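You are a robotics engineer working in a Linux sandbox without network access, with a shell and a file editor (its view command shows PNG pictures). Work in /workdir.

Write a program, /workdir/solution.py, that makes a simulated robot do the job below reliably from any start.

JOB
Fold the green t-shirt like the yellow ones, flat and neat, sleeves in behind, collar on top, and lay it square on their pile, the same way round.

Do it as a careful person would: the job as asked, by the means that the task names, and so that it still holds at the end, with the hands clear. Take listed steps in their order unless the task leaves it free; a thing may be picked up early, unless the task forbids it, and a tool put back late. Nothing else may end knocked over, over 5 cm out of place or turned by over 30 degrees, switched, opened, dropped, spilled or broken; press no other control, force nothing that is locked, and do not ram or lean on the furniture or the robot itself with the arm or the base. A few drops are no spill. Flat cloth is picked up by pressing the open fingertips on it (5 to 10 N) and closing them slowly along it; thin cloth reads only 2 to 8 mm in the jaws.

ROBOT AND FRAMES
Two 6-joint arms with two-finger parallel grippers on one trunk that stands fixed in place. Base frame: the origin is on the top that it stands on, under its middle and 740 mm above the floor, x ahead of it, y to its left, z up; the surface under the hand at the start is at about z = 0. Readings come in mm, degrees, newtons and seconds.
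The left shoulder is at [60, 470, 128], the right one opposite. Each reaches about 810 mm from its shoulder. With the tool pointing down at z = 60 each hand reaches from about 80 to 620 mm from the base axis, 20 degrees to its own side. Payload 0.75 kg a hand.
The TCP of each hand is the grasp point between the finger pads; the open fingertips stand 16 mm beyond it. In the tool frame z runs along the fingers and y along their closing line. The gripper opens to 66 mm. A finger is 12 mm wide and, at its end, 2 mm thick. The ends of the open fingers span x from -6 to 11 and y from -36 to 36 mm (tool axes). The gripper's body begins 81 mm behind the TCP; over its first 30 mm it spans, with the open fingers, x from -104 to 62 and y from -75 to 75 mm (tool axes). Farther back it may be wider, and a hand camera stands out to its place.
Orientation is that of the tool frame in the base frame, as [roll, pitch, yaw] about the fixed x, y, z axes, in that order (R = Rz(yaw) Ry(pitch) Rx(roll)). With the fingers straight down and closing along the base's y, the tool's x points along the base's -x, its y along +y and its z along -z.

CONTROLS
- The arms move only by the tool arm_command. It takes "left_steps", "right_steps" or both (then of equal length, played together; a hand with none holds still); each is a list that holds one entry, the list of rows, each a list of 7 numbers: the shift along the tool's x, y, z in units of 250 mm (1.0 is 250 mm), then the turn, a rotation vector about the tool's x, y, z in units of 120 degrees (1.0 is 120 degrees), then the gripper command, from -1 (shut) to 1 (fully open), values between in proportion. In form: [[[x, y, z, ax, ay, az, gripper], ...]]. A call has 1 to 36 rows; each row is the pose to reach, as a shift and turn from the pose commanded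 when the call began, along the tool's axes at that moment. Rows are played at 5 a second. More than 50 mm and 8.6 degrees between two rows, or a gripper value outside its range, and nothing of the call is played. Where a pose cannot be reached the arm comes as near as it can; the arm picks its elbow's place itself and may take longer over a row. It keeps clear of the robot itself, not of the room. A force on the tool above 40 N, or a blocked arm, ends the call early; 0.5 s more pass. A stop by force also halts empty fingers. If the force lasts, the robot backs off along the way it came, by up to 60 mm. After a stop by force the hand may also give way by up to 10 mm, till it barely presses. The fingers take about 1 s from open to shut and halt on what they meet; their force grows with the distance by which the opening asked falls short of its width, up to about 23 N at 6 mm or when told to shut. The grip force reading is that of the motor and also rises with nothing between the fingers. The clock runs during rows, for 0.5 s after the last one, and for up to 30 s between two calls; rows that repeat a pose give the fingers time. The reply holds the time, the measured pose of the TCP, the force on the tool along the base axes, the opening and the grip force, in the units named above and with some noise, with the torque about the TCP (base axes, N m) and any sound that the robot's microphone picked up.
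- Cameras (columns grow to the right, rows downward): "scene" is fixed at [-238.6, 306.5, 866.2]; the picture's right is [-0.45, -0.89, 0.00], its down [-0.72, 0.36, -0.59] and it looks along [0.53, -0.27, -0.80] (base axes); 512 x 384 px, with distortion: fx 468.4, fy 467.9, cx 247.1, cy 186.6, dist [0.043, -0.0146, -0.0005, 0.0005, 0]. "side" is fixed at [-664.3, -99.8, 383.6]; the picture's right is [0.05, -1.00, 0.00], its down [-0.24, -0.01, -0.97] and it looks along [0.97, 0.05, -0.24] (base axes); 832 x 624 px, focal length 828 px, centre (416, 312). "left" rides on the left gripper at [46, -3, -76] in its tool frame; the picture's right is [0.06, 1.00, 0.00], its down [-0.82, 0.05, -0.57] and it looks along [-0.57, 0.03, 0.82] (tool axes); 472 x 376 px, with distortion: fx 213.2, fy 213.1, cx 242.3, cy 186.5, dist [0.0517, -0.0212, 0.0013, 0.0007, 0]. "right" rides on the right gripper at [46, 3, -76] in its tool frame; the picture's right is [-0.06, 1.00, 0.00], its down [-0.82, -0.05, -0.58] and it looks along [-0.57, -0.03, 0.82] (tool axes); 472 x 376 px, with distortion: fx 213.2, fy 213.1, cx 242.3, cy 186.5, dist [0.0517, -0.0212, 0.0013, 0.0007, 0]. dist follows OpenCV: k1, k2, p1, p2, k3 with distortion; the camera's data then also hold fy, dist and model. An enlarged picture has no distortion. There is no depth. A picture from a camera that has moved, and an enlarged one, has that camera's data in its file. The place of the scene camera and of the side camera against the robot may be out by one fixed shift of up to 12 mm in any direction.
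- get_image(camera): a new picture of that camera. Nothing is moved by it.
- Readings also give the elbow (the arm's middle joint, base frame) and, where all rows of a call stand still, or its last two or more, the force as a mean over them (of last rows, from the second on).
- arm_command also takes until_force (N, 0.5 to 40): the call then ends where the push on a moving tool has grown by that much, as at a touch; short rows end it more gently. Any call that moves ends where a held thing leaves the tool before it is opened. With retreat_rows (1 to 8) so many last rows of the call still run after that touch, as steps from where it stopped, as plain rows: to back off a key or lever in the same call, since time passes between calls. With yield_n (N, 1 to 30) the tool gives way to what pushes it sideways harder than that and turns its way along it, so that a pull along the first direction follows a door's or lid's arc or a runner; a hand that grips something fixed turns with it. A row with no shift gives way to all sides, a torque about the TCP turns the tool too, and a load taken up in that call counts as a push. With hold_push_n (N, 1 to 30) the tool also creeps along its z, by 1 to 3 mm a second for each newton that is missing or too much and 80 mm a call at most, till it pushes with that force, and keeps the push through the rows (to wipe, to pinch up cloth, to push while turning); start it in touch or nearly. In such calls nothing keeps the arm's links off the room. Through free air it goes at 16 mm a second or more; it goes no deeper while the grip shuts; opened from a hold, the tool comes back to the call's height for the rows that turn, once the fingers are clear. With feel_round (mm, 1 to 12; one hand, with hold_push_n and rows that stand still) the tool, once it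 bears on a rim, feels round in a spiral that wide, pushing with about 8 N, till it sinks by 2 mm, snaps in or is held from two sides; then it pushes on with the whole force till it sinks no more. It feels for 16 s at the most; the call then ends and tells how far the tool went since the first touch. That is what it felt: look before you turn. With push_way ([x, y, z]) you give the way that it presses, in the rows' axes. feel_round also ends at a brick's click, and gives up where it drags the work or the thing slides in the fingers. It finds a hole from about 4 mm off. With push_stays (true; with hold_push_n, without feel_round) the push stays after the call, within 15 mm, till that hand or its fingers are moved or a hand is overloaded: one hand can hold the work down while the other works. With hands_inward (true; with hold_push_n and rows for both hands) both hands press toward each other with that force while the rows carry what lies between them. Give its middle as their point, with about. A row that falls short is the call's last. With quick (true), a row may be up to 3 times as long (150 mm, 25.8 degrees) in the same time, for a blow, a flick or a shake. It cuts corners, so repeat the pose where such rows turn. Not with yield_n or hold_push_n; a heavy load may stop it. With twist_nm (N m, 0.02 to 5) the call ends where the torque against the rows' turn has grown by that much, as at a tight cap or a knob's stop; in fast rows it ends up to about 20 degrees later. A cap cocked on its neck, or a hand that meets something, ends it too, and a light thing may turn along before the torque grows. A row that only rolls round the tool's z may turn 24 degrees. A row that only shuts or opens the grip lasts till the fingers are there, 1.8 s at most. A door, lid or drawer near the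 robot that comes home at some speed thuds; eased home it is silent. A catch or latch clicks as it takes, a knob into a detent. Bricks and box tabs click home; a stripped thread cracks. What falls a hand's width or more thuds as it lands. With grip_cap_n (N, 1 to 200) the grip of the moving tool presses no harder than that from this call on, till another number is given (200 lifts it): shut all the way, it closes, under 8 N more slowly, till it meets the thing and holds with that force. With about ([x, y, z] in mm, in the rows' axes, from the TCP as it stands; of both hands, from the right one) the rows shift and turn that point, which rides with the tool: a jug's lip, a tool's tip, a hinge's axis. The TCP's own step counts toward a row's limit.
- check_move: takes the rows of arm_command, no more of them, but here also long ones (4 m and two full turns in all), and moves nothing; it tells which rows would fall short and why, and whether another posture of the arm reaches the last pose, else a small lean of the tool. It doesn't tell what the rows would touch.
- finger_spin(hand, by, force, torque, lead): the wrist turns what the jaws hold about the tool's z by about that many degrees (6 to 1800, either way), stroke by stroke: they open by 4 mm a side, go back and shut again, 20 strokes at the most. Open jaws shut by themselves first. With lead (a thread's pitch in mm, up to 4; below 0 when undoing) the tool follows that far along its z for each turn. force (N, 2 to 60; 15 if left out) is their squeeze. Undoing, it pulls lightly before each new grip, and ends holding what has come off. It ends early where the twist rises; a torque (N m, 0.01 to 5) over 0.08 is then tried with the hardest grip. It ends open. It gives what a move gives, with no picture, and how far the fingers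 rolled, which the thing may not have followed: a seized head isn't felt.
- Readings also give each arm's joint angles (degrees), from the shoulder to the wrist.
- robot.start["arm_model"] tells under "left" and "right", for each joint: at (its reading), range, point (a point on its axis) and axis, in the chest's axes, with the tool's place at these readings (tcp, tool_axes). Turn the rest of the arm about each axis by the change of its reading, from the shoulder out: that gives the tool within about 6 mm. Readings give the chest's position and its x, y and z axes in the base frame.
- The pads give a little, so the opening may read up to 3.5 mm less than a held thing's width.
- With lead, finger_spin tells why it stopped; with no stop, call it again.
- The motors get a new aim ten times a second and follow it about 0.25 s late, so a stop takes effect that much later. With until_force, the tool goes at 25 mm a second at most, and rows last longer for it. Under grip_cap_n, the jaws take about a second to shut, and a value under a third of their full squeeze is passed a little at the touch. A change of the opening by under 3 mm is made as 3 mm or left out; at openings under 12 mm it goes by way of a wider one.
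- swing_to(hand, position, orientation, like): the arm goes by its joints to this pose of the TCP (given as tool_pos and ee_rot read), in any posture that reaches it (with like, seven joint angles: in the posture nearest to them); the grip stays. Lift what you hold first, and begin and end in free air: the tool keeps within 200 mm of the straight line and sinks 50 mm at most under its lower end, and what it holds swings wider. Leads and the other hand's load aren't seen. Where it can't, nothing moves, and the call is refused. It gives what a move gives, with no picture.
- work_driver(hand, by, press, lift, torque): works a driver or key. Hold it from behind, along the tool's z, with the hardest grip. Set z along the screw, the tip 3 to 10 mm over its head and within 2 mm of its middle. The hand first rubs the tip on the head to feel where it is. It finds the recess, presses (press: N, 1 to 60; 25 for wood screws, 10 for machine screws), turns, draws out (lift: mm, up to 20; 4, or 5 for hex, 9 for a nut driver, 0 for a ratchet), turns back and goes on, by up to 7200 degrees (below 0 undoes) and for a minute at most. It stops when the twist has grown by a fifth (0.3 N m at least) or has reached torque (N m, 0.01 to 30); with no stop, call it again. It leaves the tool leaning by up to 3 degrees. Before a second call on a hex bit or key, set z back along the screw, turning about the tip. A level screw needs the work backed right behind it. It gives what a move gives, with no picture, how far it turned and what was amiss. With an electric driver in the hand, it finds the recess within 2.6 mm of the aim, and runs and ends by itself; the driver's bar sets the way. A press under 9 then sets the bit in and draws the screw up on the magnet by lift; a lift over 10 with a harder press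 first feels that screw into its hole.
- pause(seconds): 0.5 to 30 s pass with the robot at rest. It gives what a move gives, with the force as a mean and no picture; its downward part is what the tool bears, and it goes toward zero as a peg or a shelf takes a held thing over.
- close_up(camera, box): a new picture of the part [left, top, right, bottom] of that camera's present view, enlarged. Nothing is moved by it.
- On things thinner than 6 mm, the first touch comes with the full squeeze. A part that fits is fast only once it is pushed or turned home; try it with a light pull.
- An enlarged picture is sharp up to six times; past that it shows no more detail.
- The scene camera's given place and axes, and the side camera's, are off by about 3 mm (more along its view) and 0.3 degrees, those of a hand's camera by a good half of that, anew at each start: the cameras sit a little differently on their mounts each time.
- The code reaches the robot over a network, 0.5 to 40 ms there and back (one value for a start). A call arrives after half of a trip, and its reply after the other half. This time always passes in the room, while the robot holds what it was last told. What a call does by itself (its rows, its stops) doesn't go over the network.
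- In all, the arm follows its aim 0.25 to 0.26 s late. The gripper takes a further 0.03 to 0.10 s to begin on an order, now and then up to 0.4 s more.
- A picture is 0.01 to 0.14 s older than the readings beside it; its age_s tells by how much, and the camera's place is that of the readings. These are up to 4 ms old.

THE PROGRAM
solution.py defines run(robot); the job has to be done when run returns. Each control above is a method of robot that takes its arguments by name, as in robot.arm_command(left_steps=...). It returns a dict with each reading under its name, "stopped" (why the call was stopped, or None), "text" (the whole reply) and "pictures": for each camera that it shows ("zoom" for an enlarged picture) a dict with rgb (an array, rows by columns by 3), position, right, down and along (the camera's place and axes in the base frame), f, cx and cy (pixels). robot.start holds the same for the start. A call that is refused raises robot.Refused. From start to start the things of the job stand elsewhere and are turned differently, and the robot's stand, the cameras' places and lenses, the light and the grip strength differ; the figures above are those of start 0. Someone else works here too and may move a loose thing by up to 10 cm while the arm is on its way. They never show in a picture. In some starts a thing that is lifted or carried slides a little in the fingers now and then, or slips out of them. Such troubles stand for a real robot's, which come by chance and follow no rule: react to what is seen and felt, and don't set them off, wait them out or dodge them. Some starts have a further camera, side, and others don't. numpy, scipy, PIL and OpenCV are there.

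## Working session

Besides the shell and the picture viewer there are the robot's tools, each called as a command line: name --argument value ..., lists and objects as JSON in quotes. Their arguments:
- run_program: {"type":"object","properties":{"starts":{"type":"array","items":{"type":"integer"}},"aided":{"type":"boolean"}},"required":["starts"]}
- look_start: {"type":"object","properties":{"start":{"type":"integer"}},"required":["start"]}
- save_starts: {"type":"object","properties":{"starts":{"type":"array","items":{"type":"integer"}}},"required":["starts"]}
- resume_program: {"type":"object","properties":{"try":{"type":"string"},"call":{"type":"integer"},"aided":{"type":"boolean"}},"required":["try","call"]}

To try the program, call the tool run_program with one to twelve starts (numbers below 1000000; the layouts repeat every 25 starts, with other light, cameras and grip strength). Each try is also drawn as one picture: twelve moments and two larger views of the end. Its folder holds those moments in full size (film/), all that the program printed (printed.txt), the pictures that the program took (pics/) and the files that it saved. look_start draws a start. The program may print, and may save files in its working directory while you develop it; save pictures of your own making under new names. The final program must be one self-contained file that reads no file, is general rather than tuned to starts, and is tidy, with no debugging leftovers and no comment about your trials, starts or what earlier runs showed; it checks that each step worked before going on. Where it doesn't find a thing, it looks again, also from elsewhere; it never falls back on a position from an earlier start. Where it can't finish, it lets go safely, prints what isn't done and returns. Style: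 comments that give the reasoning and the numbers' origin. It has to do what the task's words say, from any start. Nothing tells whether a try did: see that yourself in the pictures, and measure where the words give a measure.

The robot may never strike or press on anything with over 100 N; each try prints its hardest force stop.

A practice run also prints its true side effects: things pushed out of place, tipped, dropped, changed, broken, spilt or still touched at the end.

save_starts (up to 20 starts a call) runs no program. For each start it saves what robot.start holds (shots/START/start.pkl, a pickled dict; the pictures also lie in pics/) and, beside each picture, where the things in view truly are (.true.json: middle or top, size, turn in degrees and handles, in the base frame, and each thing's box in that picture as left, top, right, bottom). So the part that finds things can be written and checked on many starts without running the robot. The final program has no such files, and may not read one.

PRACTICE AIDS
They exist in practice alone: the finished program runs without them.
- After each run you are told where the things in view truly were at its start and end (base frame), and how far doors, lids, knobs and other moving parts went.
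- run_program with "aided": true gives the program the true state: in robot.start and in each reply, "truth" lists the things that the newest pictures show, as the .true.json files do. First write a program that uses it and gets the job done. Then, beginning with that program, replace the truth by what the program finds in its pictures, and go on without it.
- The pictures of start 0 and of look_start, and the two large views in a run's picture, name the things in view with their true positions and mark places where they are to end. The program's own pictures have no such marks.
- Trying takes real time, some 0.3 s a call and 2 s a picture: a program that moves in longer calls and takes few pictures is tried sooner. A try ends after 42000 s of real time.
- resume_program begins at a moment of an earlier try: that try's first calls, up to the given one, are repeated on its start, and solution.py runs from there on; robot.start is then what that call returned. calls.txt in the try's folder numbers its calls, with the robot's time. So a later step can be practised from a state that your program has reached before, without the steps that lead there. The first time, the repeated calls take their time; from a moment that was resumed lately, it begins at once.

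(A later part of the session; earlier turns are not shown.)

```bash
cd /workdir; cat src/a_head.py src/b_kin.py src/c_arms.py src/d_view.py
```

```text
"""Fold the green t-shirt like the yellow ones and lay it on their pile.

Units: mm, degrees, base frame.
"""
import contextlib
import itertools

import cv2
import numpy as np
from scipy import ndimage, optimize, special
from scipy.spatial.transform import Rotation as Rot

HANDS = L, R = 'left', 'right'
SIDE, OTHER = {L: 1, R: -1}, {L: R, R: L}


class Setback(Exception):
    """A step did not work; the shirt has to be looked at anew."""


class Blocked(Setback):
    """A move was not begun, because it is out of reach or its way is not free."""


def demand(condition, complaint):
    if not condition:
        raise Setback(complaint)


def unit(degrees):
    return np.array([np.cos(np.radians(degrees)), np.sin(np.radians(degrees))])


def heading(v):
    return float(np.degrees(np.arctan2(v[1], v[0])))


def wrap(degrees, period=360):
    return (degrees + period / 2) % period - period / 2


def norm(v):
    return np.linalg.norm(v, axis=-1)


def at(xy, z):
    return np.array([xy[0], xy[1], z], float)


def placed(points, origin, turn):
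    """Plane points, turned about zero and then shifted to origin."""
    c, s = unit(turn)
    return np.asarray(points, float) @ np.array([[c, s], [-s, c]]) + origin


def along(points, spacing=8.):
    """Evenly spread points on a line through the given ones."""
    return np.vstack([np.linspace(a, b, int(norm(np.subtract(b, a)) / spacing) + 1, endpoint=False)
                      for a, b in zip(points, points[1:])])


class Lie:
    """How a thing lies: the origin and heading of its own frame on the table."""

    def __init__(self, origin, turn):
        self.origin, self.turn = origin, turn

    def world(self, points):
        return placed(points, self.origin, self.turn)

    def own(self, points):
        return placed(points - self.origin, 0, -self.turn)

# ---------------------------------------------------------------- kinematics
# Lengths and joint ranges are those of robot.start["arm_model"]. The upper arm is bent, so the
# line from shoulder to elbow leans 11.3 degrees more than the shoulder joint reads.
SHOULDER = {h: np.array([60., 470. * SIDE[h], 128.]) for h in HANDS}
UPPER_ARM, FOREARM, HAND, CRANK = 305.9, 300., 200., 11.3
# The elbow is kept 20 degrees short of straight, where the arm would crawl.
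JOINT_MIN = np.array([-175, -104, 22, -175, -105, -175])
JOINT_MAX = np.array([175, 70, 178, 175, 126, 175])
OPEN, FINGERTIP = 66., 16.    # full opening; how far the fingertips stand beyond the TCP


def rot_y(degrees):
    c, s = unit(degrees)
    return np.array([[c, 0, s], [0, 1, 0], [-s, 0, c]])


def rot_z(degrees):
    c, s = unit(degrees)
    return np.array([[c, -s, 0], [s, c, 0], [0, 0, 1]])


def forward(hand, q):
    """TCP and tool axes (as columns) at the joint angles q."""
    base = rot_z(q[0])
    fore = base @ rot_y(q[1] + q[2])
    axes = fore @ rot_z(q[3]) @ rot_y(q[4]) @ rot_z(q[5])
    elbow = SHOULDER[hand] + UPPER_ARM * (base @ rot_y(q[1] + CRANK))[:, 2]
    return elbow + FOREARM * fore[:, 2] + HAND * axes[:, 2], axes


def inverse(hand, pos, axes):
    """Joint angles (elbow up) for a pose of the TCP, or None where it is out of reach."""
    wrist = pos - HAND * axes[:, 2] - SHOULDER[hand]
    out = np.hypot(wrist[0], wrist[1])
    span = np.hypot(out, wrist[2])
    if not 60 < span < UPPER_ARM + FOREARM:
        return None
    at_shoulder = np.arccos((UPPER_ARM ** 2 + span ** 2 - FOREARM ** 2) / (2 * UPPER_ARM * span))
    at_elbow = np.arccos((UPPER_ARM ** 2 + FOREARM ** 2 - span ** 2) / (2 * UPPER_ARM * FOREARM))
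    q0 = heading(wrist)
    q1 = np.degrees(np.arctan2(out, wrist[2]) - at_shoulder) - CRANK
    q2 = 180 - np.degrees(at_elbow) + CRANK
    rest = (rot_z(q0) @ rot_y(q1 + q2)).T @ axes
    q3 = wrap(heading(rest[:2, 2]), 180)
    rest = rot_z(q3).T @ rest
    return np.array([q0, q1, q2, q3, heading(rest[[2, 0], 2]), heading(rest[1, [1, 0]])])


def wrist_too_straight(q):
    """With the tool in line with the forearm the wrist would have to spin round, so it stays 12 degrees bent."""
    along_forearm, across = unit(q[4])
    return heading((along_forearm, across * unit(q[3])[0])) < 12


def in_reach(q):
    """Whether these joint angles keep 2 degrees off the stops, with the wrist bent."""
    return min((q - JOINT_MIN).min(), (JOINT_MAX - q).min()) > 2 and not wrist_too_straight(q)


def joint_angles(hand, reading):
    """The six moving joints as forward() counts them; the left arm's rolls read mirrored."""
    q = np.array(reading[hand + '_joint angles'], float)[[0, 1, 3, 4, 5, 6]]
    q[[0, 3, 5]] *= -SIDE[hand]
    return q


def azimuth(hand, pos):
    return heading(np.subtract(pos[:2], SHOULDER[hand][:2]))


def turned(axes, rotvec_degrees):
    return cv2.Rodrigues(np.radians(np.float64(rotvec_degrees)))[0] @ axes


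def tool_axes(yaw, lean=(0, 0)):
    """Fingers down and closing across the heading yaw, then leant by so many degrees to x and y."""
    return turned(rot_z(yaw) @ rot_y(180), (lean[1], -lean[0], 0))

# -------------------------------------------------------------------- moving
GRIP = 20.    # N; asked for as a force, the grip is as firm on a thin wad as on a thick one


class Pose:
    """Where a hand's fingertips are to be, its yaw and lean (see tool_axes), and its opening."""

    def __init__(self, tip, yaw, lean=(0, 0), opening=OPEN):
        self.tip, self.lean = np.array(tip, float), np.array(lean, float)
        self.yaw, self.opening = yaw, opening

    def but(self, **changes):
        return Pose(**{**vars(self), **changes})

    def moved(self, xy=(0, 0), z=0., **changes):
        return self.but(tip=self.tip + at(xy, z), **changes)

    def toward(self, other, part):
        return Pose(**{k: v + (vars(other)[k] - v) * part for k, v in vars(self).items()})


class Arms:
    """Moves the hands through poses of the base frame and keeps track of what was commanded."""

    def __init__(self, robot):
        self.robot, self.reading = robot, robot.start
        self.offsets, self.room = {h: np.zeros(6) for h in HANDS}, None
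        self.commanded = {h: self.read_pose(h) for h in HANDS}
        self.pose = {h: Pose(self.tip(h), heading(-self.commanded[h][1][:2, 0]), opening=self.width(h))
                     for h in HANDS}

    def read_pose(self, hand):
        return (np.array(self.reading[hand + '_tool_pos'], float),
                Rot.from_euler('xyz', self.reading[hand + '_ee_rot'], degrees=True).as_matrix())

    def tip(self, hand):
        """Where the fingertips truly are: the reading, corrected by the joints' offsets."""
        q = joint_angles(hand, self.reading)
        tcp, axes = forward(hand, q + self.offsets[hand])
        return self.read_pose(hand)[0] + tcp - forward(hand, q)[0] + FINGERTIP * axes[:, 2]

    def width(self, hand):
        return self.reading[hand + '_gripper_width']

    def holds(self, hand):
        """Empty jaws shut to 0.0; the thinnest pinch of cloth reads over a millimetre."""
        return self.pose[hand].opening == 0 and self.width(hand) > 0.6

    def body(self, hand):
        return body(hand, joint_angles(hand, self.reading) + self.offsets[hand])

    def clearance(self, bodies):
        gaps = [self.room.clearance(balls) for balls in bodies.values()] if self.room else []
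        return min([gap_between(*bodies.values())] + gaps)

    def joints_for(self, hand, pose, most_tilt=130):
        """Joint readings for a pose. The tool tilts outward to get high or far, and inward to bend the wrist."""
        upright, across = tool_axes(pose.yaw, pose.lean), at(unit(azimuth(hand, pose.tip) - 90), 0)
        tilt, swing = 0., 3.
        while abs(tilt) <= most_tilt and abs(swing) > .3:
            axes = turned(upright, tilt * across)
            q = inverse(hand, pose.tip - FINGERTIP * axes[:, 2], axes)
            if q is not None:
                q -= self.offsets[hand]
                if in_reach(q):
                    return q
            if (q is not None and wrist_too_straight(q)) == (swing > 0):
                swing /= -2
            tilt += swing
        return None

    def gets_to(self, hand, tip):
        """Whether a hand reaches a point with 3 mm to spare, and keeps off its own turret there."""
        way = azimuth(hand, tip)
        return (norm((tip - SHOULDER[hand])[:2]) > TURRET + 25
                and self.joints_for(hand, Pose(tip + at(3 * unit(way), 0), way)) is not None)

    def move(self, *legs, step=45., **touch):
        """Go through the legs (hand -> Pose; 'step' -> mm a row) on straight lines, both hands at once."""
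        hands = [h for h in HANDS if any(h in leg for leg in legs)]
        if not hands:
            return
        now, aims = dict(self.pose), []
        for leg in legs:
            end = {h: leg.get(h, now[h]) for h in hands}
            count = max(max(norm(end[h].tip - now[h].tip) / leg.get('step', step),
                            norm(at(end[h].lean - now[h].lean, end[h].yaw - now[h].yaw)) / 7.5)
                        for h in hands)
            count = max(int(np.ceil(count)), 1)
            aims += [{h: now[h].toward(end[h], k / count) for h in hands} for k in range(1, count + 1)]
            now = end
        rows = self.rows_for(aims)
        for first in range(0, len(rows), 36):
            self.play(rows[first:first + 36], touch)

    def rows_for(self, aims):
        """hand -> (TCP, axes, Pose) for each row, with rows added where a step would be too long."""
        rows, last = [], dict(self.commanded)
        bodies = {h: self.body(h) for h in HANDS}
        # A hand that is already too close to something may still move away from it.
        least = min(self.clearance(bodies) - 5, -5)
        for aim in aims:
            goal = {}
            for hand, pose in aim.items():
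                q = self.joints_for(hand, pose)
                if q is None:
                    raise Blocked(f'the {hand} hand cannot reach {pose.tip.round()}')
                goal[hand], bodies[hand] = forward(hand, q), body(hand, q + self.offsets[hand])
            if self.clearance(bodies) < least:
                raise Blocked('the way of a hand is not free')
            shift = {h: goal[h][0] - last[h][0] for h in aim}
            turn = {h: Rot.from_matrix(goal[h][1] @ last[h][1].T).as_rotvec(degrees=True) for h in aim}
            count = 1 + int(max(max(norm(shift[h]) / 49.5, norm(turn[h]) / 8.5) for h in aim))
            for part in np.arange(1, count + 1) / count:
                rows.append({h: (last[h][0] + part * shift[h], turned(last[h][1], part * turn[h]), aim[h])
                             for h in aim})
            last = goal
        return rows

    def play(self, rows, touch):
        steps = {}
        for hand in rows[0]:
            origin, frame = self.commanded[hand]
            steps[hand + '_steps'] = [[
                [*map(float, frame.T @ (pos - origin) / 250),
                 *map(float, Rot.from_matrix(frame.T @ axes).as_rotvec(degrees=True) / 120),
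                 float(np.clip(2 * pose.opening / OPEN - 1, -1, 1))]
                for pos, axes, pose in (row[hand] for row in rows)]]
        try:
            self.reading = self.robot.arm_command(**steps, **touch, grip_cap_n=GRIP)
        except self.robot.Refused as refusal:
            raise Blocked(str(refusal)) from refusal
        # Lag and friction leave a hand up to 30 mm off its aim; more than that is a row that fell short.
        short = ('out of reach' in self.reading['text']
                 or max(norm(self.read_pose(h)[0] - rows[-1][h][0]) for h in rows[0]) > 45)
        if not (self.reading['stopped'] or short):
            for hand, (pos, axes, pose) in rows[-1].items():
                self.commanded[hand], self.pose[hand] = (pos, axes), pose
            return
        reached = min(rows, key=lambda row: sum(norm(self.read_pose(h)[0] - row[h][0]) for h in row))
        for hand, (pos, axes, pose) in reached.items():
            # A stop makes the reading the new aim; a touch on the way down leaves the aim on that way.
            self.commanded[hand] = (at(pos, self.read_pose(hand)[0][2]), axes) if touch else self.read_pose(hand)
            self.pose[hand] = pose.but(tip=self.tip(hand))
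        raise Setback(self.reading['stopped'] or 'a hand fell short of its aim')

# ------------------------------------------------------------------- cameras
class View:
    """One picture and the place of its camera."""

    def __init__(self, camera, picture, reading):
        self.camera, self.rgb = camera, picture['rgb']
        self.focal = np.array([picture['f'], picture.get('fy') or picture['f']], float)
        self.centre = np.array([picture['cx'], picture['cy']], float)
        self.dist = np.array(np.zeros(5) if picture.get('dist') is None else picture['dist'], float)
        self.given = (np.array(picture['position'], float),
                      np.array([picture[k] for k in ('right', 'down', 'along')], float).T)
        self.pos, self.axes = self.given
        self.clear = np.ones(self.rgb.shape[:2], np.uint8)
        if camera in HANDS:
            self.joints = joint_angles(camera, reading)
            tcp, tool = forward(camera, self.joints)
            self.mount = tool.T @ (self.pos - tcp), tool.T @ self.axes
            self.hide_fingers(reading[camera + '_gripper_width'])

    def hide_fingers(self, opening):
        """Blank the hand's own fingers: two wedges from the fingertips to the picture's rim."""
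        rows, cols = self.clear.shape
        offset, axes = self.mount
        for side in (-1, 1):
            tip = (np.array([0, side * (opening / 2 - 7), 16]) - offset) @ axes
            u, v = tip[:2] / tip[2] * self.focal + self.centre - (0, 26)
            inner = u + side * 0.3 * (rows - v) * (opening > 15)
            wedge = [(u, v), (u + side * cols, v + 10), (u + side * cols, rows), (inner, rows)]
            cv2.fillPoly(self.clear, [np.int32(wedge)], 0)

    def correct(self, error):
        """Place the camera by its error: turn (3), shift (3) and the arm's joint offsets (6)."""
        pos, axes = self.given
        if self.camera in HANDS:
            tcp, tool = forward(self.camera, self.joints + error[6:])
            pos, axes = tcp + tool @ self.mount[0], tool @ self.mount[1]
        self.pos = pos + axes @ error[3:6]
        self.axes = axes @ turned(np.eye(3), error[:3])

    def pixels(self, points):
        """Where points show in the picture; far outside it for those that are not in view."""
        p = ((points - self.pos) @ self.axes).astype(np.float32)
        depth = np.maximum(p[..., 2], 1)
        x, y = p[..., 0] / depth, p[..., 1] / depth
        r2 = np.minimum(x * x + y * y, 9)
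        k1, k2, p1, p2, k3 = self.dist.astype(np.float32)
        gain = 1 + r2 * (k1 + r2 * (k2 + r2 * k3))
        uv = np.stack([x * gain + 2 * p1 * x * y + p2 * (r2 + 2 * x * x),
                       y * gain + 2 * p2 * x * y + p1 * (r2 + 2 * y * y)], -1)
        uv = (uv * self.focal + self.centre).astype(np.float32)
        uv[(p[..., 2] < 1) | (r2 > 2.6)] = -1000    # beyond the corners the lens model folds back
        return uv

    def rays(self, uv):
        """Unit rays through pixels, in the camera's own axes."""
        matrix = np.array([[self.focal[0], 0, self.centre[0]],
                           [0, self.focal[1], self.centre[1]], [0, 0, 1]])
        xy = cv2.undistortPoints(np.float64(uv).reshape(-1, 1, 2), matrix, self.dist).reshape(-1, 2)
        ray = np.c_[xy, np.ones(len(xy))]
        return ray / norm(ray)[:, None]

    def sample(self, points):
        """The colours at a grid of points, and which of these points are in the clear picture."""
        uv = self.pixels(points)
        rgb = cv2.remap(self.rgb, uv, None, cv2.INTER_LINEAR, borderMode=cv2.BORDER_REPLICATE)
        return rgb.astype(np.float32), cv2.remap(self.clear, uv, None, cv2.INTER_NEAREST) > 0


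def plane(xs, ys, zs):
    """A grid of points; one of the three coordinates is a single number."""
    return np.stack(np.meshgrid(xs, ys, zs, indexing='ij'), -1).squeeze().astype(np.float32)


def landmarks(view, grid):
    """SIFT features of a view that is first flattened on a plane, so that all views look alike."""
    rgb, seen = view.sample(grid)
    seen = cv2.erode(np.uint8(seen & (rgb.max(-1) > 40)), np.ones((7, 7), np.uint8))
    # Blue shows wood grain and mortar best; the logarithm evens out the cameras' brightness.
    grey = np.uint8(np.clip(70 * np.log(rgb @ np.float32([.15, .3, .75]) + 10) - 140, 0, 255))
    keys, looks = cv2.SIFT_create(600, contrastThreshold=0.008).detectAndCompute(grey, seen)
    if len(keys) < 3:
        return None
    spots = np.float32([k.pt for k in keys])[:, None]
    points = cv2.remap(grid, spots, None, cv2.INTER_LINEAR)[:, 0]
    return points, view.rays(view.pixels(points)), looks


def matches(views, grid, gate):
    """Pairs of like features at most gate apart on the plane: view, view, ray, ray in each row."""
    marks = [(i, m) for i, m in enumerate(landmarks(v, grid) for v in views) if m]
    found = [np.zeros((0, 8))]
    for n, (i, (points_i, rays_i, looks_i)) in enumerate(marks):
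        for j, (points_j, rays_j, looks_j) in marks[:n]:
            unlike = (looks_i ** 2).sum(1)[:, None] + (looks_j ** 2).sum(1) - 2 * looks_i @ looks_j.T
            apart = (points_i ** 2).sum(1)[:, None] + (points_j ** 2).sum(1) - 2 * points_i @ points_j.T
            unlike[apart > gate ** 2] = 1e6
            best = unlike.argmin(1)
            first, second = np.partition(unlike, 1, axis=1)[:, :2].T
            # Lowe's ratio test (0.7, squared), and each must be the other's best match.
            ok = (first < 0.5 * second) & (first < 220 ** 2)
            ok &= unlike.argmin(0)[best] == np.arange(len(best))
            found.append(np.c_[np.tile((i, j), (ok.sum(), 1)), rays_i[ok], rays_j[best[ok]]])
    return np.vstack(found)


def calibrate(views, wall):
    """Find each camera's error (see View.correct) by making all views agree with each other.

    The hands' cameras are turned by degrees against their readings, which is centimetres on the
    table. A constant offset in each joint explains that, and it tells where the fingers truly are.
    """
    cameras = sorted({v.camera for v in views})
    # Spreads to be expected: mounts as the robot's data give them, joints as far as they are off.
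    hand = [.2] * 3 + [1.5] * 3 + [1.2, .7, .7, 3, 3, 4]
    fixed = [.25] * 3 + [5.] * 3
    spreads = [hand if c in HANDS else fixed for c in cameras]
    cuts, spread = np.cumsum([len(s) for s in spreads]), np.r_[np.concatenate(spreads), 30.]

    def apply(x):
        errors = dict(zip(cameras, np.split(x, cuts)))
        for view in views:
            view.correct(errors[view.camera])
        return errors

    def misfit(x, pairs, on_wall):
        """How far, as an angle in hand-camera pixels, the two rays of each pair miss each other."""
        apply(x)
        pos, axes = np.array([v.pos for v in views]), np.array([v.axes for v in views])
        i, j = pairs[:, :2].astype(int).T
        a = np.einsum('nij,nj->ni', axes[i], pairs[:, 2:5])
        b = np.einsum('nij,nj->ni', axes[j], pairs[:, 5:8])
        base = pos[j] - pos[i]
        skew = (base * np.cross(a, b)).sum(1) / np.sqrt(
            (np.cross(base, a) ** 2 + np.cross(base, b) ** 2).sum(1) + 1)
        # Features on the wall must also meet in its plane; those on the table may be at any height.
        far_a = (wall + x[-1] - pos[i, 0]) / np.maximum(a[:, 0], .05)
        far_b = (wall + x[-1] - pos[j, 0]) / np.maximum(b[:, 0], .05)
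        gap = (a * far_a[:, None] - b * far_b[:, None] - base)[:, 1:]
        gap *= (2 * np.clip(np.minimum(a[:, 0], b[:, 0]), .3, 1) / (far_a + far_b))[:, None]
        return 213 * np.where(on_wall[:, None], gap, np.c_[skew, 0 * skew])

    x = np.zeros(len(spread))
    # A second round on the corrected views needs only a narrow gate, which keeps like bricks apart.
    for gate, scales in ((110, (20, 20, 10, 10, 5, 5, 3, 3, 2, 2)), (25, (3, 2, 1.5, 1.5, 1, 1))):
        apply(x)
        across = np.arange(-800, 800, 2.5)
        behind = matches(views, plane(wall + x[-1], across, np.arange(0, 600, 2.5)), gate)
        below = matches(views, plane(np.arange(-200, wall, 2.5), across, 10), gate + 15)
        pairs = np.vstack([behind, below])
        on_wall = np.arange(len(pairs)) < len(behind)
        for scale in scales:    # Gauss-Newton; false matches lose weight as the scale narrows
            miss = misfit(x, pairs, on_wall)
            slope = np.stack([(misfit(x + step, pairs, on_wall) - miss).ravel() / 1e-3
                              for step in 1e-3 * np.eye(len(x))], 1)
            weight = np.repeat((1 + (norm(miss) / scale) ** 2) ** -2, 2) / max(scale, 1.5) ** 2
            x -= np.linalg.solve(slope.T @ (slope * weight[:, None]) + np.diag(spread ** -2),
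                                 slope.T @ (weight * miss.ravel()) + x / spread ** 2)
    agreeing = int((norm(misfit(x, pairs, on_wall)) < 1).sum())
    return apply(x), agreeing
```

```bash
cd /workdir; cat src/e_see.py src/f_room.py
```

```text
# -------------------------------------------------------------------- seeing
CELL = 2.5    # mm; about what a hand camera resolves from 450 mm up
MAP_X, MAP_Y = np.arange(-160, 800, CELL), np.arange(-560, 660, CELL)
FOLDED, THICK = np.array([229., 189.]), 21.    # length, width and thickness of a folded yellow shirt


def cells(points):
    """Row and column of plane points in a map of the table."""
    return (np.asarray(points, float) - (MAP_X[0], MAP_Y[0])) / CELL


def spots(mask):
    """The plane points of the set cells of a map."""
    return np.argwhere(mask) * CELL + (MAP_X[0], MAP_Y[0])


def outline_of(mask):
    return spots(mask & ~ndimage.binary_erosion(mask))


def lookup(table_map, points):
    return ndimage.map_coordinates(table_map, np.moveaxis(cells(points), -1, 0), order=1, mode='nearest')


def filled(polygon):
    mask = np.zeros((len(MAP_X), len(MAP_Y)), np.uint8)
    cv2.fillPoly(mask, [np.int32(np.round(16 * cells(polygon)[:, ::-1]))], 1, shift=4)
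    return mask > 0


def signed_distance(mask):
    """mm to the outline of a mask, below zero inside it."""
    outside, inside = (cv2.distanceTransform(np.uint8(m), cv2.DIST_L2, cv2.DIST_MASK_PRECISE)
                       for m in (~mask, mask))
    return CELL * np.where(mask, .5 - inside, outside - .5)


def largest(mask, thinnest=3, share=1.):
    """The largest patch of a mask and those with at least that share of its area.

    They come without holes and without parts thinner than so many cells.
    """
    mask = cv2.morphologyEx(np.uint8(mask), cv2.MORPH_OPEN, np.ones((thinnest, thinnest), np.uint8))
    outlines = cv2.findContours(mask, cv2.RETR_EXTERNAL, cv2.CHAIN_APPROX_SIMPLE)[0]
    areas = [cv2.contourArea(outline) for outline in outlines]
    kept = [outline for outline, area in zip(outlines, areas) if area >= share * max(areas)]
    return cv2.drawContours(np.zeros_like(mask), kept, -1, 1, -1) > 0


def tone(rgb):
    """Hue (0 red, 1 yellow), less its rise with brightness. It parts table, wall and yellow shirts."""
    return (rgb[..., 1] - rgb[..., 2]) / np.maximum(rgb[..., 0] - rgb[..., 2], 1) - 0.0016 * rgb[..., 0]


def saturation(rgb):
    return 1 - rgb.min(-1) / np.maximum(rgb.max(-1), 1)


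def table_look(view):
    """Tone, saturation and red of the table in a view: cast and exposure differ among pictures."""
    rgb, seen = view.sample(plane(np.arange(-50, 560, 10), np.arange(-400, 400, 10), 0))
    wood = rgb[seen & (saturation(rgb) > .3) & (rgb[..., 0] > np.maximum(rgb[..., 1], 100))]
    if len(wood) < 50:
        return None
    # The tone is taken below the median, since a part of these samples may lie on the yellow shirts.
    return np.percentile(tone(wood), 40), np.median(saturation(wood)), np.median(wood[:, 0])


def greenness(rgb, table=None):
    """+1 on the shirt, -1 off it: nothing else on the table is more green than both red and blue."""
    excess = (rgb[..., 1] - np.maximum(rgb[..., 0], rgb[..., 2] + 3)) / (rgb[..., 1] + 10)
    return np.clip(excess / 0.08, -1, 1)


def yellowness(rgb, table):
    """The yellow shirts' tone lies 0.13 to 0.2 above the table's; dark pixels have no sure tone."""
    score = np.clip((tone(rgb) - table[0] - 0.08) / 0.03, -1, 1)
    vivid = (saturation(rgb) > 0.65 * table[1]) & (rgb[..., 0] > np.maximum(rgb[..., 1], 110))
    return np.where(vivid, score, -1)


def drabness(rgb, table):
    """The basket has under 0.65 of the table's saturation or, in its own shadow, of its brightness."""
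    likeness = np.minimum(saturation(rgb) / table[1], rgb[..., 0] / table[2])
    return np.where(greenness(rgb) < 1, np.clip((.71 - likeness) / .06, -1, 1), -1)


def bareness(rgb, table):
    """The wall's tone lies 0.12 below the table's, and the wall is darker."""
    return np.clip((tone(rgb) + 0.0016 * (rgb[..., 0] - 200) - table[0] + 0.12) / 0.04, -1, 1)


def fuse(views, measure, height, before=None):
    """A map of a measure (-1 to 1) on the level plane at that height; 0 where nothing was seen.

    An earlier map counts as much as a hand's view at 50 degrees from the vertical.
    """
    grid = plane(MAP_X, MAP_Y, height)
    total, weights = (np.zeros(grid.shape[:2]), 1e-5) if before is None else (4e-3 * before, 4e-3)
    for view in views:
        table = table_look(view)
        if table is None and measure is not greenness:
            continue
        rgb, seen = view.sample(grid)
        score = measure(rgb, table)
        # The robot is black or dark grey: it hides the table rather than tells about it.
        bright = rgb.max(-1)
        robot = (bright < 30) | ((bright < 110) & (saturation(rgb) < .3)) | (rgb[..., 2] > rgb[..., 1])
        seen &= ~(robot & (score < .5))
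        # Near and steep views count most: they are the sharpest and err least with height.
        ray = grid - np.float32(view.pos)
        far2 = (ray * ray).sum(-1)
        weight = seen * (view.focal[0] ** 2 * ray[..., 2] ** 4 / far2 ** 3) ** 1.5
        total, weights = total + weight * score, weights + weight
    return np.float32(total / weights)


def far_edge(views):
    """x of the table's far edge, where the wall begins."""
    profile = fuse(views, bareness, 0)[:, abs(MAP_Y + 80) < 260].mean(1)
    return MAP_X[np.cumsum(profile * (MAP_X > 350)).argmax()]


def shading(view, grid):
    """Fine shading without the overall brightness, and where it is in view."""
    rgb, seen = view.sample(grid)
    light = np.log(rgb.sum(-1) + 20)
    return cv2.GaussianBlur(light, (0, 0), 1) - cv2.GaussianBlur(light, (0, 0), 4), seen


class Pile(Lie):
    """The top yellow shirt: its middle, the heading of its collar and the height of its top."""

    def __init__(self, views, known=None):
        self.top = known.top if known else 2 * THICK
        self.find_outline(views, known.turn if known else 0)
        if known:
            return
        steep = [v for v in views if v.camera in HANDS
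                 and norm(v.pos[:2] - self.origin) < 1.2 * (v.pos[2] - self.top)]
        # The collar is the only marked shading on the shirt; it lies a third of a shirt below the top.
        level = max(np.arange(15., 100, 2), key=lambda z: self.agreement(steep, z))
        self.top = THICK * round(level / THICK + 1 / 3)
        self.find_outline(views, 0)
        marks, count = 0, 1e-3
        for texture, seen in (shading(view, self.grid(level)) for view in steep):
            seen = ndimage.binary_erosion(seen, iterations=6, border_value=1)
            marks, count = marks + (abs(texture) * seen).sum(1), count + seen.sum(1)
        thirds = np.array_split(marks / count, 3) if steep else [np.zeros(1)] * 3
        if thirds[0].mean() > thirds[2].mean():
            self.find_outline(views, self.turn + 180)

    def find_outline(self, views, facing):
        yellow = fuse(views, yellowness, self.top - THICK / 3)
        core = largest(cv2.GaussianBlur(yellow, (0, 0), 1) > 0, 15)
        # The core is free of streaks of light grain; the collar's tips lie within 15 mm of it.
        points = spots(largest((yellow > 0) & (signed_distance(core) < 15)))
        demand(len(points) * CELL ** 2 > 100 ** 2, 'the yellow pile is not in view')
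        _, size, turn = cv2.minAreaRect(np.float32(points))
        self.turn = wrap(facing + wrap(turn + 90 * (size[1] > size[0]) - facing, 180))
        low, high = np.percentile(placed(points, 0, -self.turn), (.3, 99.7), axis=0)
        # Its shaded round edges are not seen as yellow, nor are the slender ends of the collar's tips.
        low, high = low - (2, 5), high + (11, 5)
        self.whole = high[0] - low[0] > FOLDED[0] - 14 and abs(high[1] - low[1] - FOLDED[1]) < 14
        # Where only the scene camera sees the near end, that end's face seems to add to the length.
        low[0] = max(low[0], high[0] - FOLDED[0] - 3)
        self.origin = placed((low + high) / 2, 0, self.turn)

    def grid(self, height):
        """Points on the shirt, 30 mm in from its edges."""
        half = FOLDED / 2 - 30
        grid = plane(np.arange(-half[0], half[0], 1.5), np.arange(-half[1], half[1], 1.5), height)
        grid[..., :2] = self.world(grid[..., :2])
        return grid

    def agreement(self, views, height):
        """How well the views' shading coincides at that height; it is best at the true top."""
        layers = [np.clip(texture, -.05, .05) * seen
                  for texture, seen in (shading(v, self.grid(height)) for v in views)]
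        return (sum(layers) ** 2 - sum(layer ** 2 for layer in layers)).sum() if layers else 0

    def outline(self):
        return self.world(FOLDED / 2 * [(1, 1), (-1, 1), (-1, -1), (1, -1)])


# ------------------------------------------------------------------ the room
# Balls (x, y, z, radius in the tool frame) that hold fingers, rail, camera, bracket and wrist.
BALLS = np.array([(0, 0, -8, 24), (0, 22, -48, 24), (0, -22, -48, 24), (0, 48, -100, 30),
                  (0, -48, -100, 30), (36, 0, -100, 32), (-40, 0, -100, 32), (-80, 0, -100, 28),
                  (0, 0, -150, 45), (0, 0, -200, 48)], float)
# The robot's mast leans back from a post at the origin. Radii and heights as the cameras show them.
MAST, MAST_SLOPE, POST, POST_TOP, BASKET_RIM = 28., .33, 48., 110., 72.
ARM_FOOT, TURRET, TURRET_TOP = 115., 65., 200.    # each arm stands on a plate and turns on a turret
# How far from its shoulder a hand gets: upright, to pinch, and leaning, to put cloth down.
REACH, LONG_REACH, NEAREST = 610., 700., 185.


def body(hand, q):
    """Middles and radii of the balls round a hand and its forearm at the joint angles q."""
    tcp, axes = forward(hand, q)
    wrist, along = tcp - HAND * axes[:, 2], (rot_z(q[0]) @ rot_y(q[1] + q[2]))[:, 2]
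    forearm = wrist - np.outer((60, 120, 180, 240), along)
    return np.vstack([tcp + BALLS[:, :3] @ axes.T, forearm]), np.r_[BALLS[:, 3], [42] * 4]


def gap_between(one, other):
    return (norm(one[0][:, None] - other[0]) - one[1][:, None] - other[1]).min()


class Room:
    """What the shirt and the hands must keep clear of: wall, basket, pile and the robot's feet."""

    def __init__(self, views):
        self.far, self.pile = far_edge(views), Pile(views)
        self.drab = fuse(views, drabness, BASKET_RIM)
        self.to_basket = np.full(self.drab.shape, 1000.)
        self.update(views)

    def update(self, views):
        """Find pile and basket anew, for they may have been moved, and map the free part of the table."""
        with contextlib.suppress(Setback):
            pile = Pile(views, self.pile)
            if pile.whole:
                self.pile = pile
        # At the rim's height, the foot of the wall shows up to 40 mm before the table's edge.
        ahead = ((MAP_X > 200) & (MAP_X < self.far - 45))[:, None] & (abs(MAP_Y) < 530)
        drab = cv2.GaussianBlur(fuse(views, drabness, BASKET_RIM, self.drab), (0, 0), 2)
        basket = largest((drab > 0) & ahead, 35)
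        if basket.any():
            self.to_basket = signed_distance(basket)
        table = plane(MAP_X, MAP_Y, 0)[..., :2]
        self.to_pile = signed_distance(filled(self.pile.outline()))
        # Dragged cloth takes the pile along, and the basket turns it over. Behind the post the table may end.
        self.free = np.min([self.to_basket - 15, self.to_pile - 5, self.far - table[..., 0], table[..., 0] + POST,
                            norm(table) - POST] + [norm(table - SHOULDER[h][:2]) - ARM_FOOT for h in HANDS], 0)

    def ground(self, xy, doubt):
        """Height of what the cloth lies on at this point; within doubt of the pile's edge, the table."""
        return self.pile.top if lookup(self.to_pile, [xy])[0] < -doubt else 0.

    def clearance(self, balls):
        """How far a body keeps off wall, basket and robot, and all but its fingers off pile and table."""
        middles, radii = balls
        xy, z = middles[:, :2], middles[:, 2]
        mast = np.hypot(xy[:, 0] + MAST_SLOPE * np.maximum(z - POST_TOP, 0), xy[:, 1]) - MAST
        solid = np.min([self.far + 12 - xy[:, 0], np.maximum(lookup(self.to_basket, xy), z - BASKET_RIM),
                        np.maximum(norm(xy) - POST, z - POST_TOP), mast]
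                       + [np.maximum(norm(xy - SHOULDER[h][:2]) - TURRET, z - TURRET_TOP) for h in HANDS], 0)
        below = np.minimum(np.maximum(lookup(self.to_pile, xy), z - self.pile.top), z)
        return min((solid - radii).min(), (below - radii)[3:].min())

    def access(self, hand, xy, reach=REACH):
        """By how many mm points on the table lie within the part where this hand can work."""
        out = norm(xy - SHOULDER[hand][:2])
        return np.min([reach - out, out - NEAREST, self.far - 50 - xy[..., 0], norm(xy) - POST - 25,
                       lookup(self.to_basket, xy) - 50], 0)

    def place(self, outline, visits, headings, curtain=None):
        """Origin and heading that give an outline the most room, with its visits in reach.

        A visit is a hand, a point in the outline's frame and that hand's reach there. The curtain
        (hand -> point) is where the cloth hangs down before it is laid, between mast and wall.
        """
        rim = along(np.vstack([outline, outline[:1]]), 30)
        cover = np.vstack([rim] + [rim.mean(0) + part * (rim[::2] - rim.mean(0)) for part in (.25, .6)])
        origins = plane(np.arange(90, self.far, 7.5), np.arange(-400, 400, 7.5), 0)[..., :2].reshape(-1, 2)
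        options = []
        for turn in headings:
            margins = [lookup(self.free, origins[:, None] + placed(cover, 0, turn)).min(1)]
            # Cloth may brush a thing but a hand must get there: its margins count double.
            margins += [2 * self.access(hand, origins + placed(point, 0, turn), reach)
                        for hand, point, reach in visits]
            if curtain:
                hanging = origins[:, None] + placed(along(list(curtain.values()), 30), 0, turn)
                margins.append(np.maximum(hanging[..., 0], abs(hanging[..., 1])).min(1) - POST)
                for hand, point in curtain.items():
                    top = origins + placed(point, 0, turn)
                    out = norm(top - SHOULDER[hand][:2])
                    margins += [2 * (LONG_REACH - out), 2 * (out - 120), 2 * (self.far - 25 - top[:, 0])]
            score = -special.logsumexp(-np.array(margins) / 10, axis=0)    # a soft minimum
            options.append((score.max(), turn, score.argmax()))
        _, turn, best = max(options)
        return Lie(origins[best].astype(float), turn)
```

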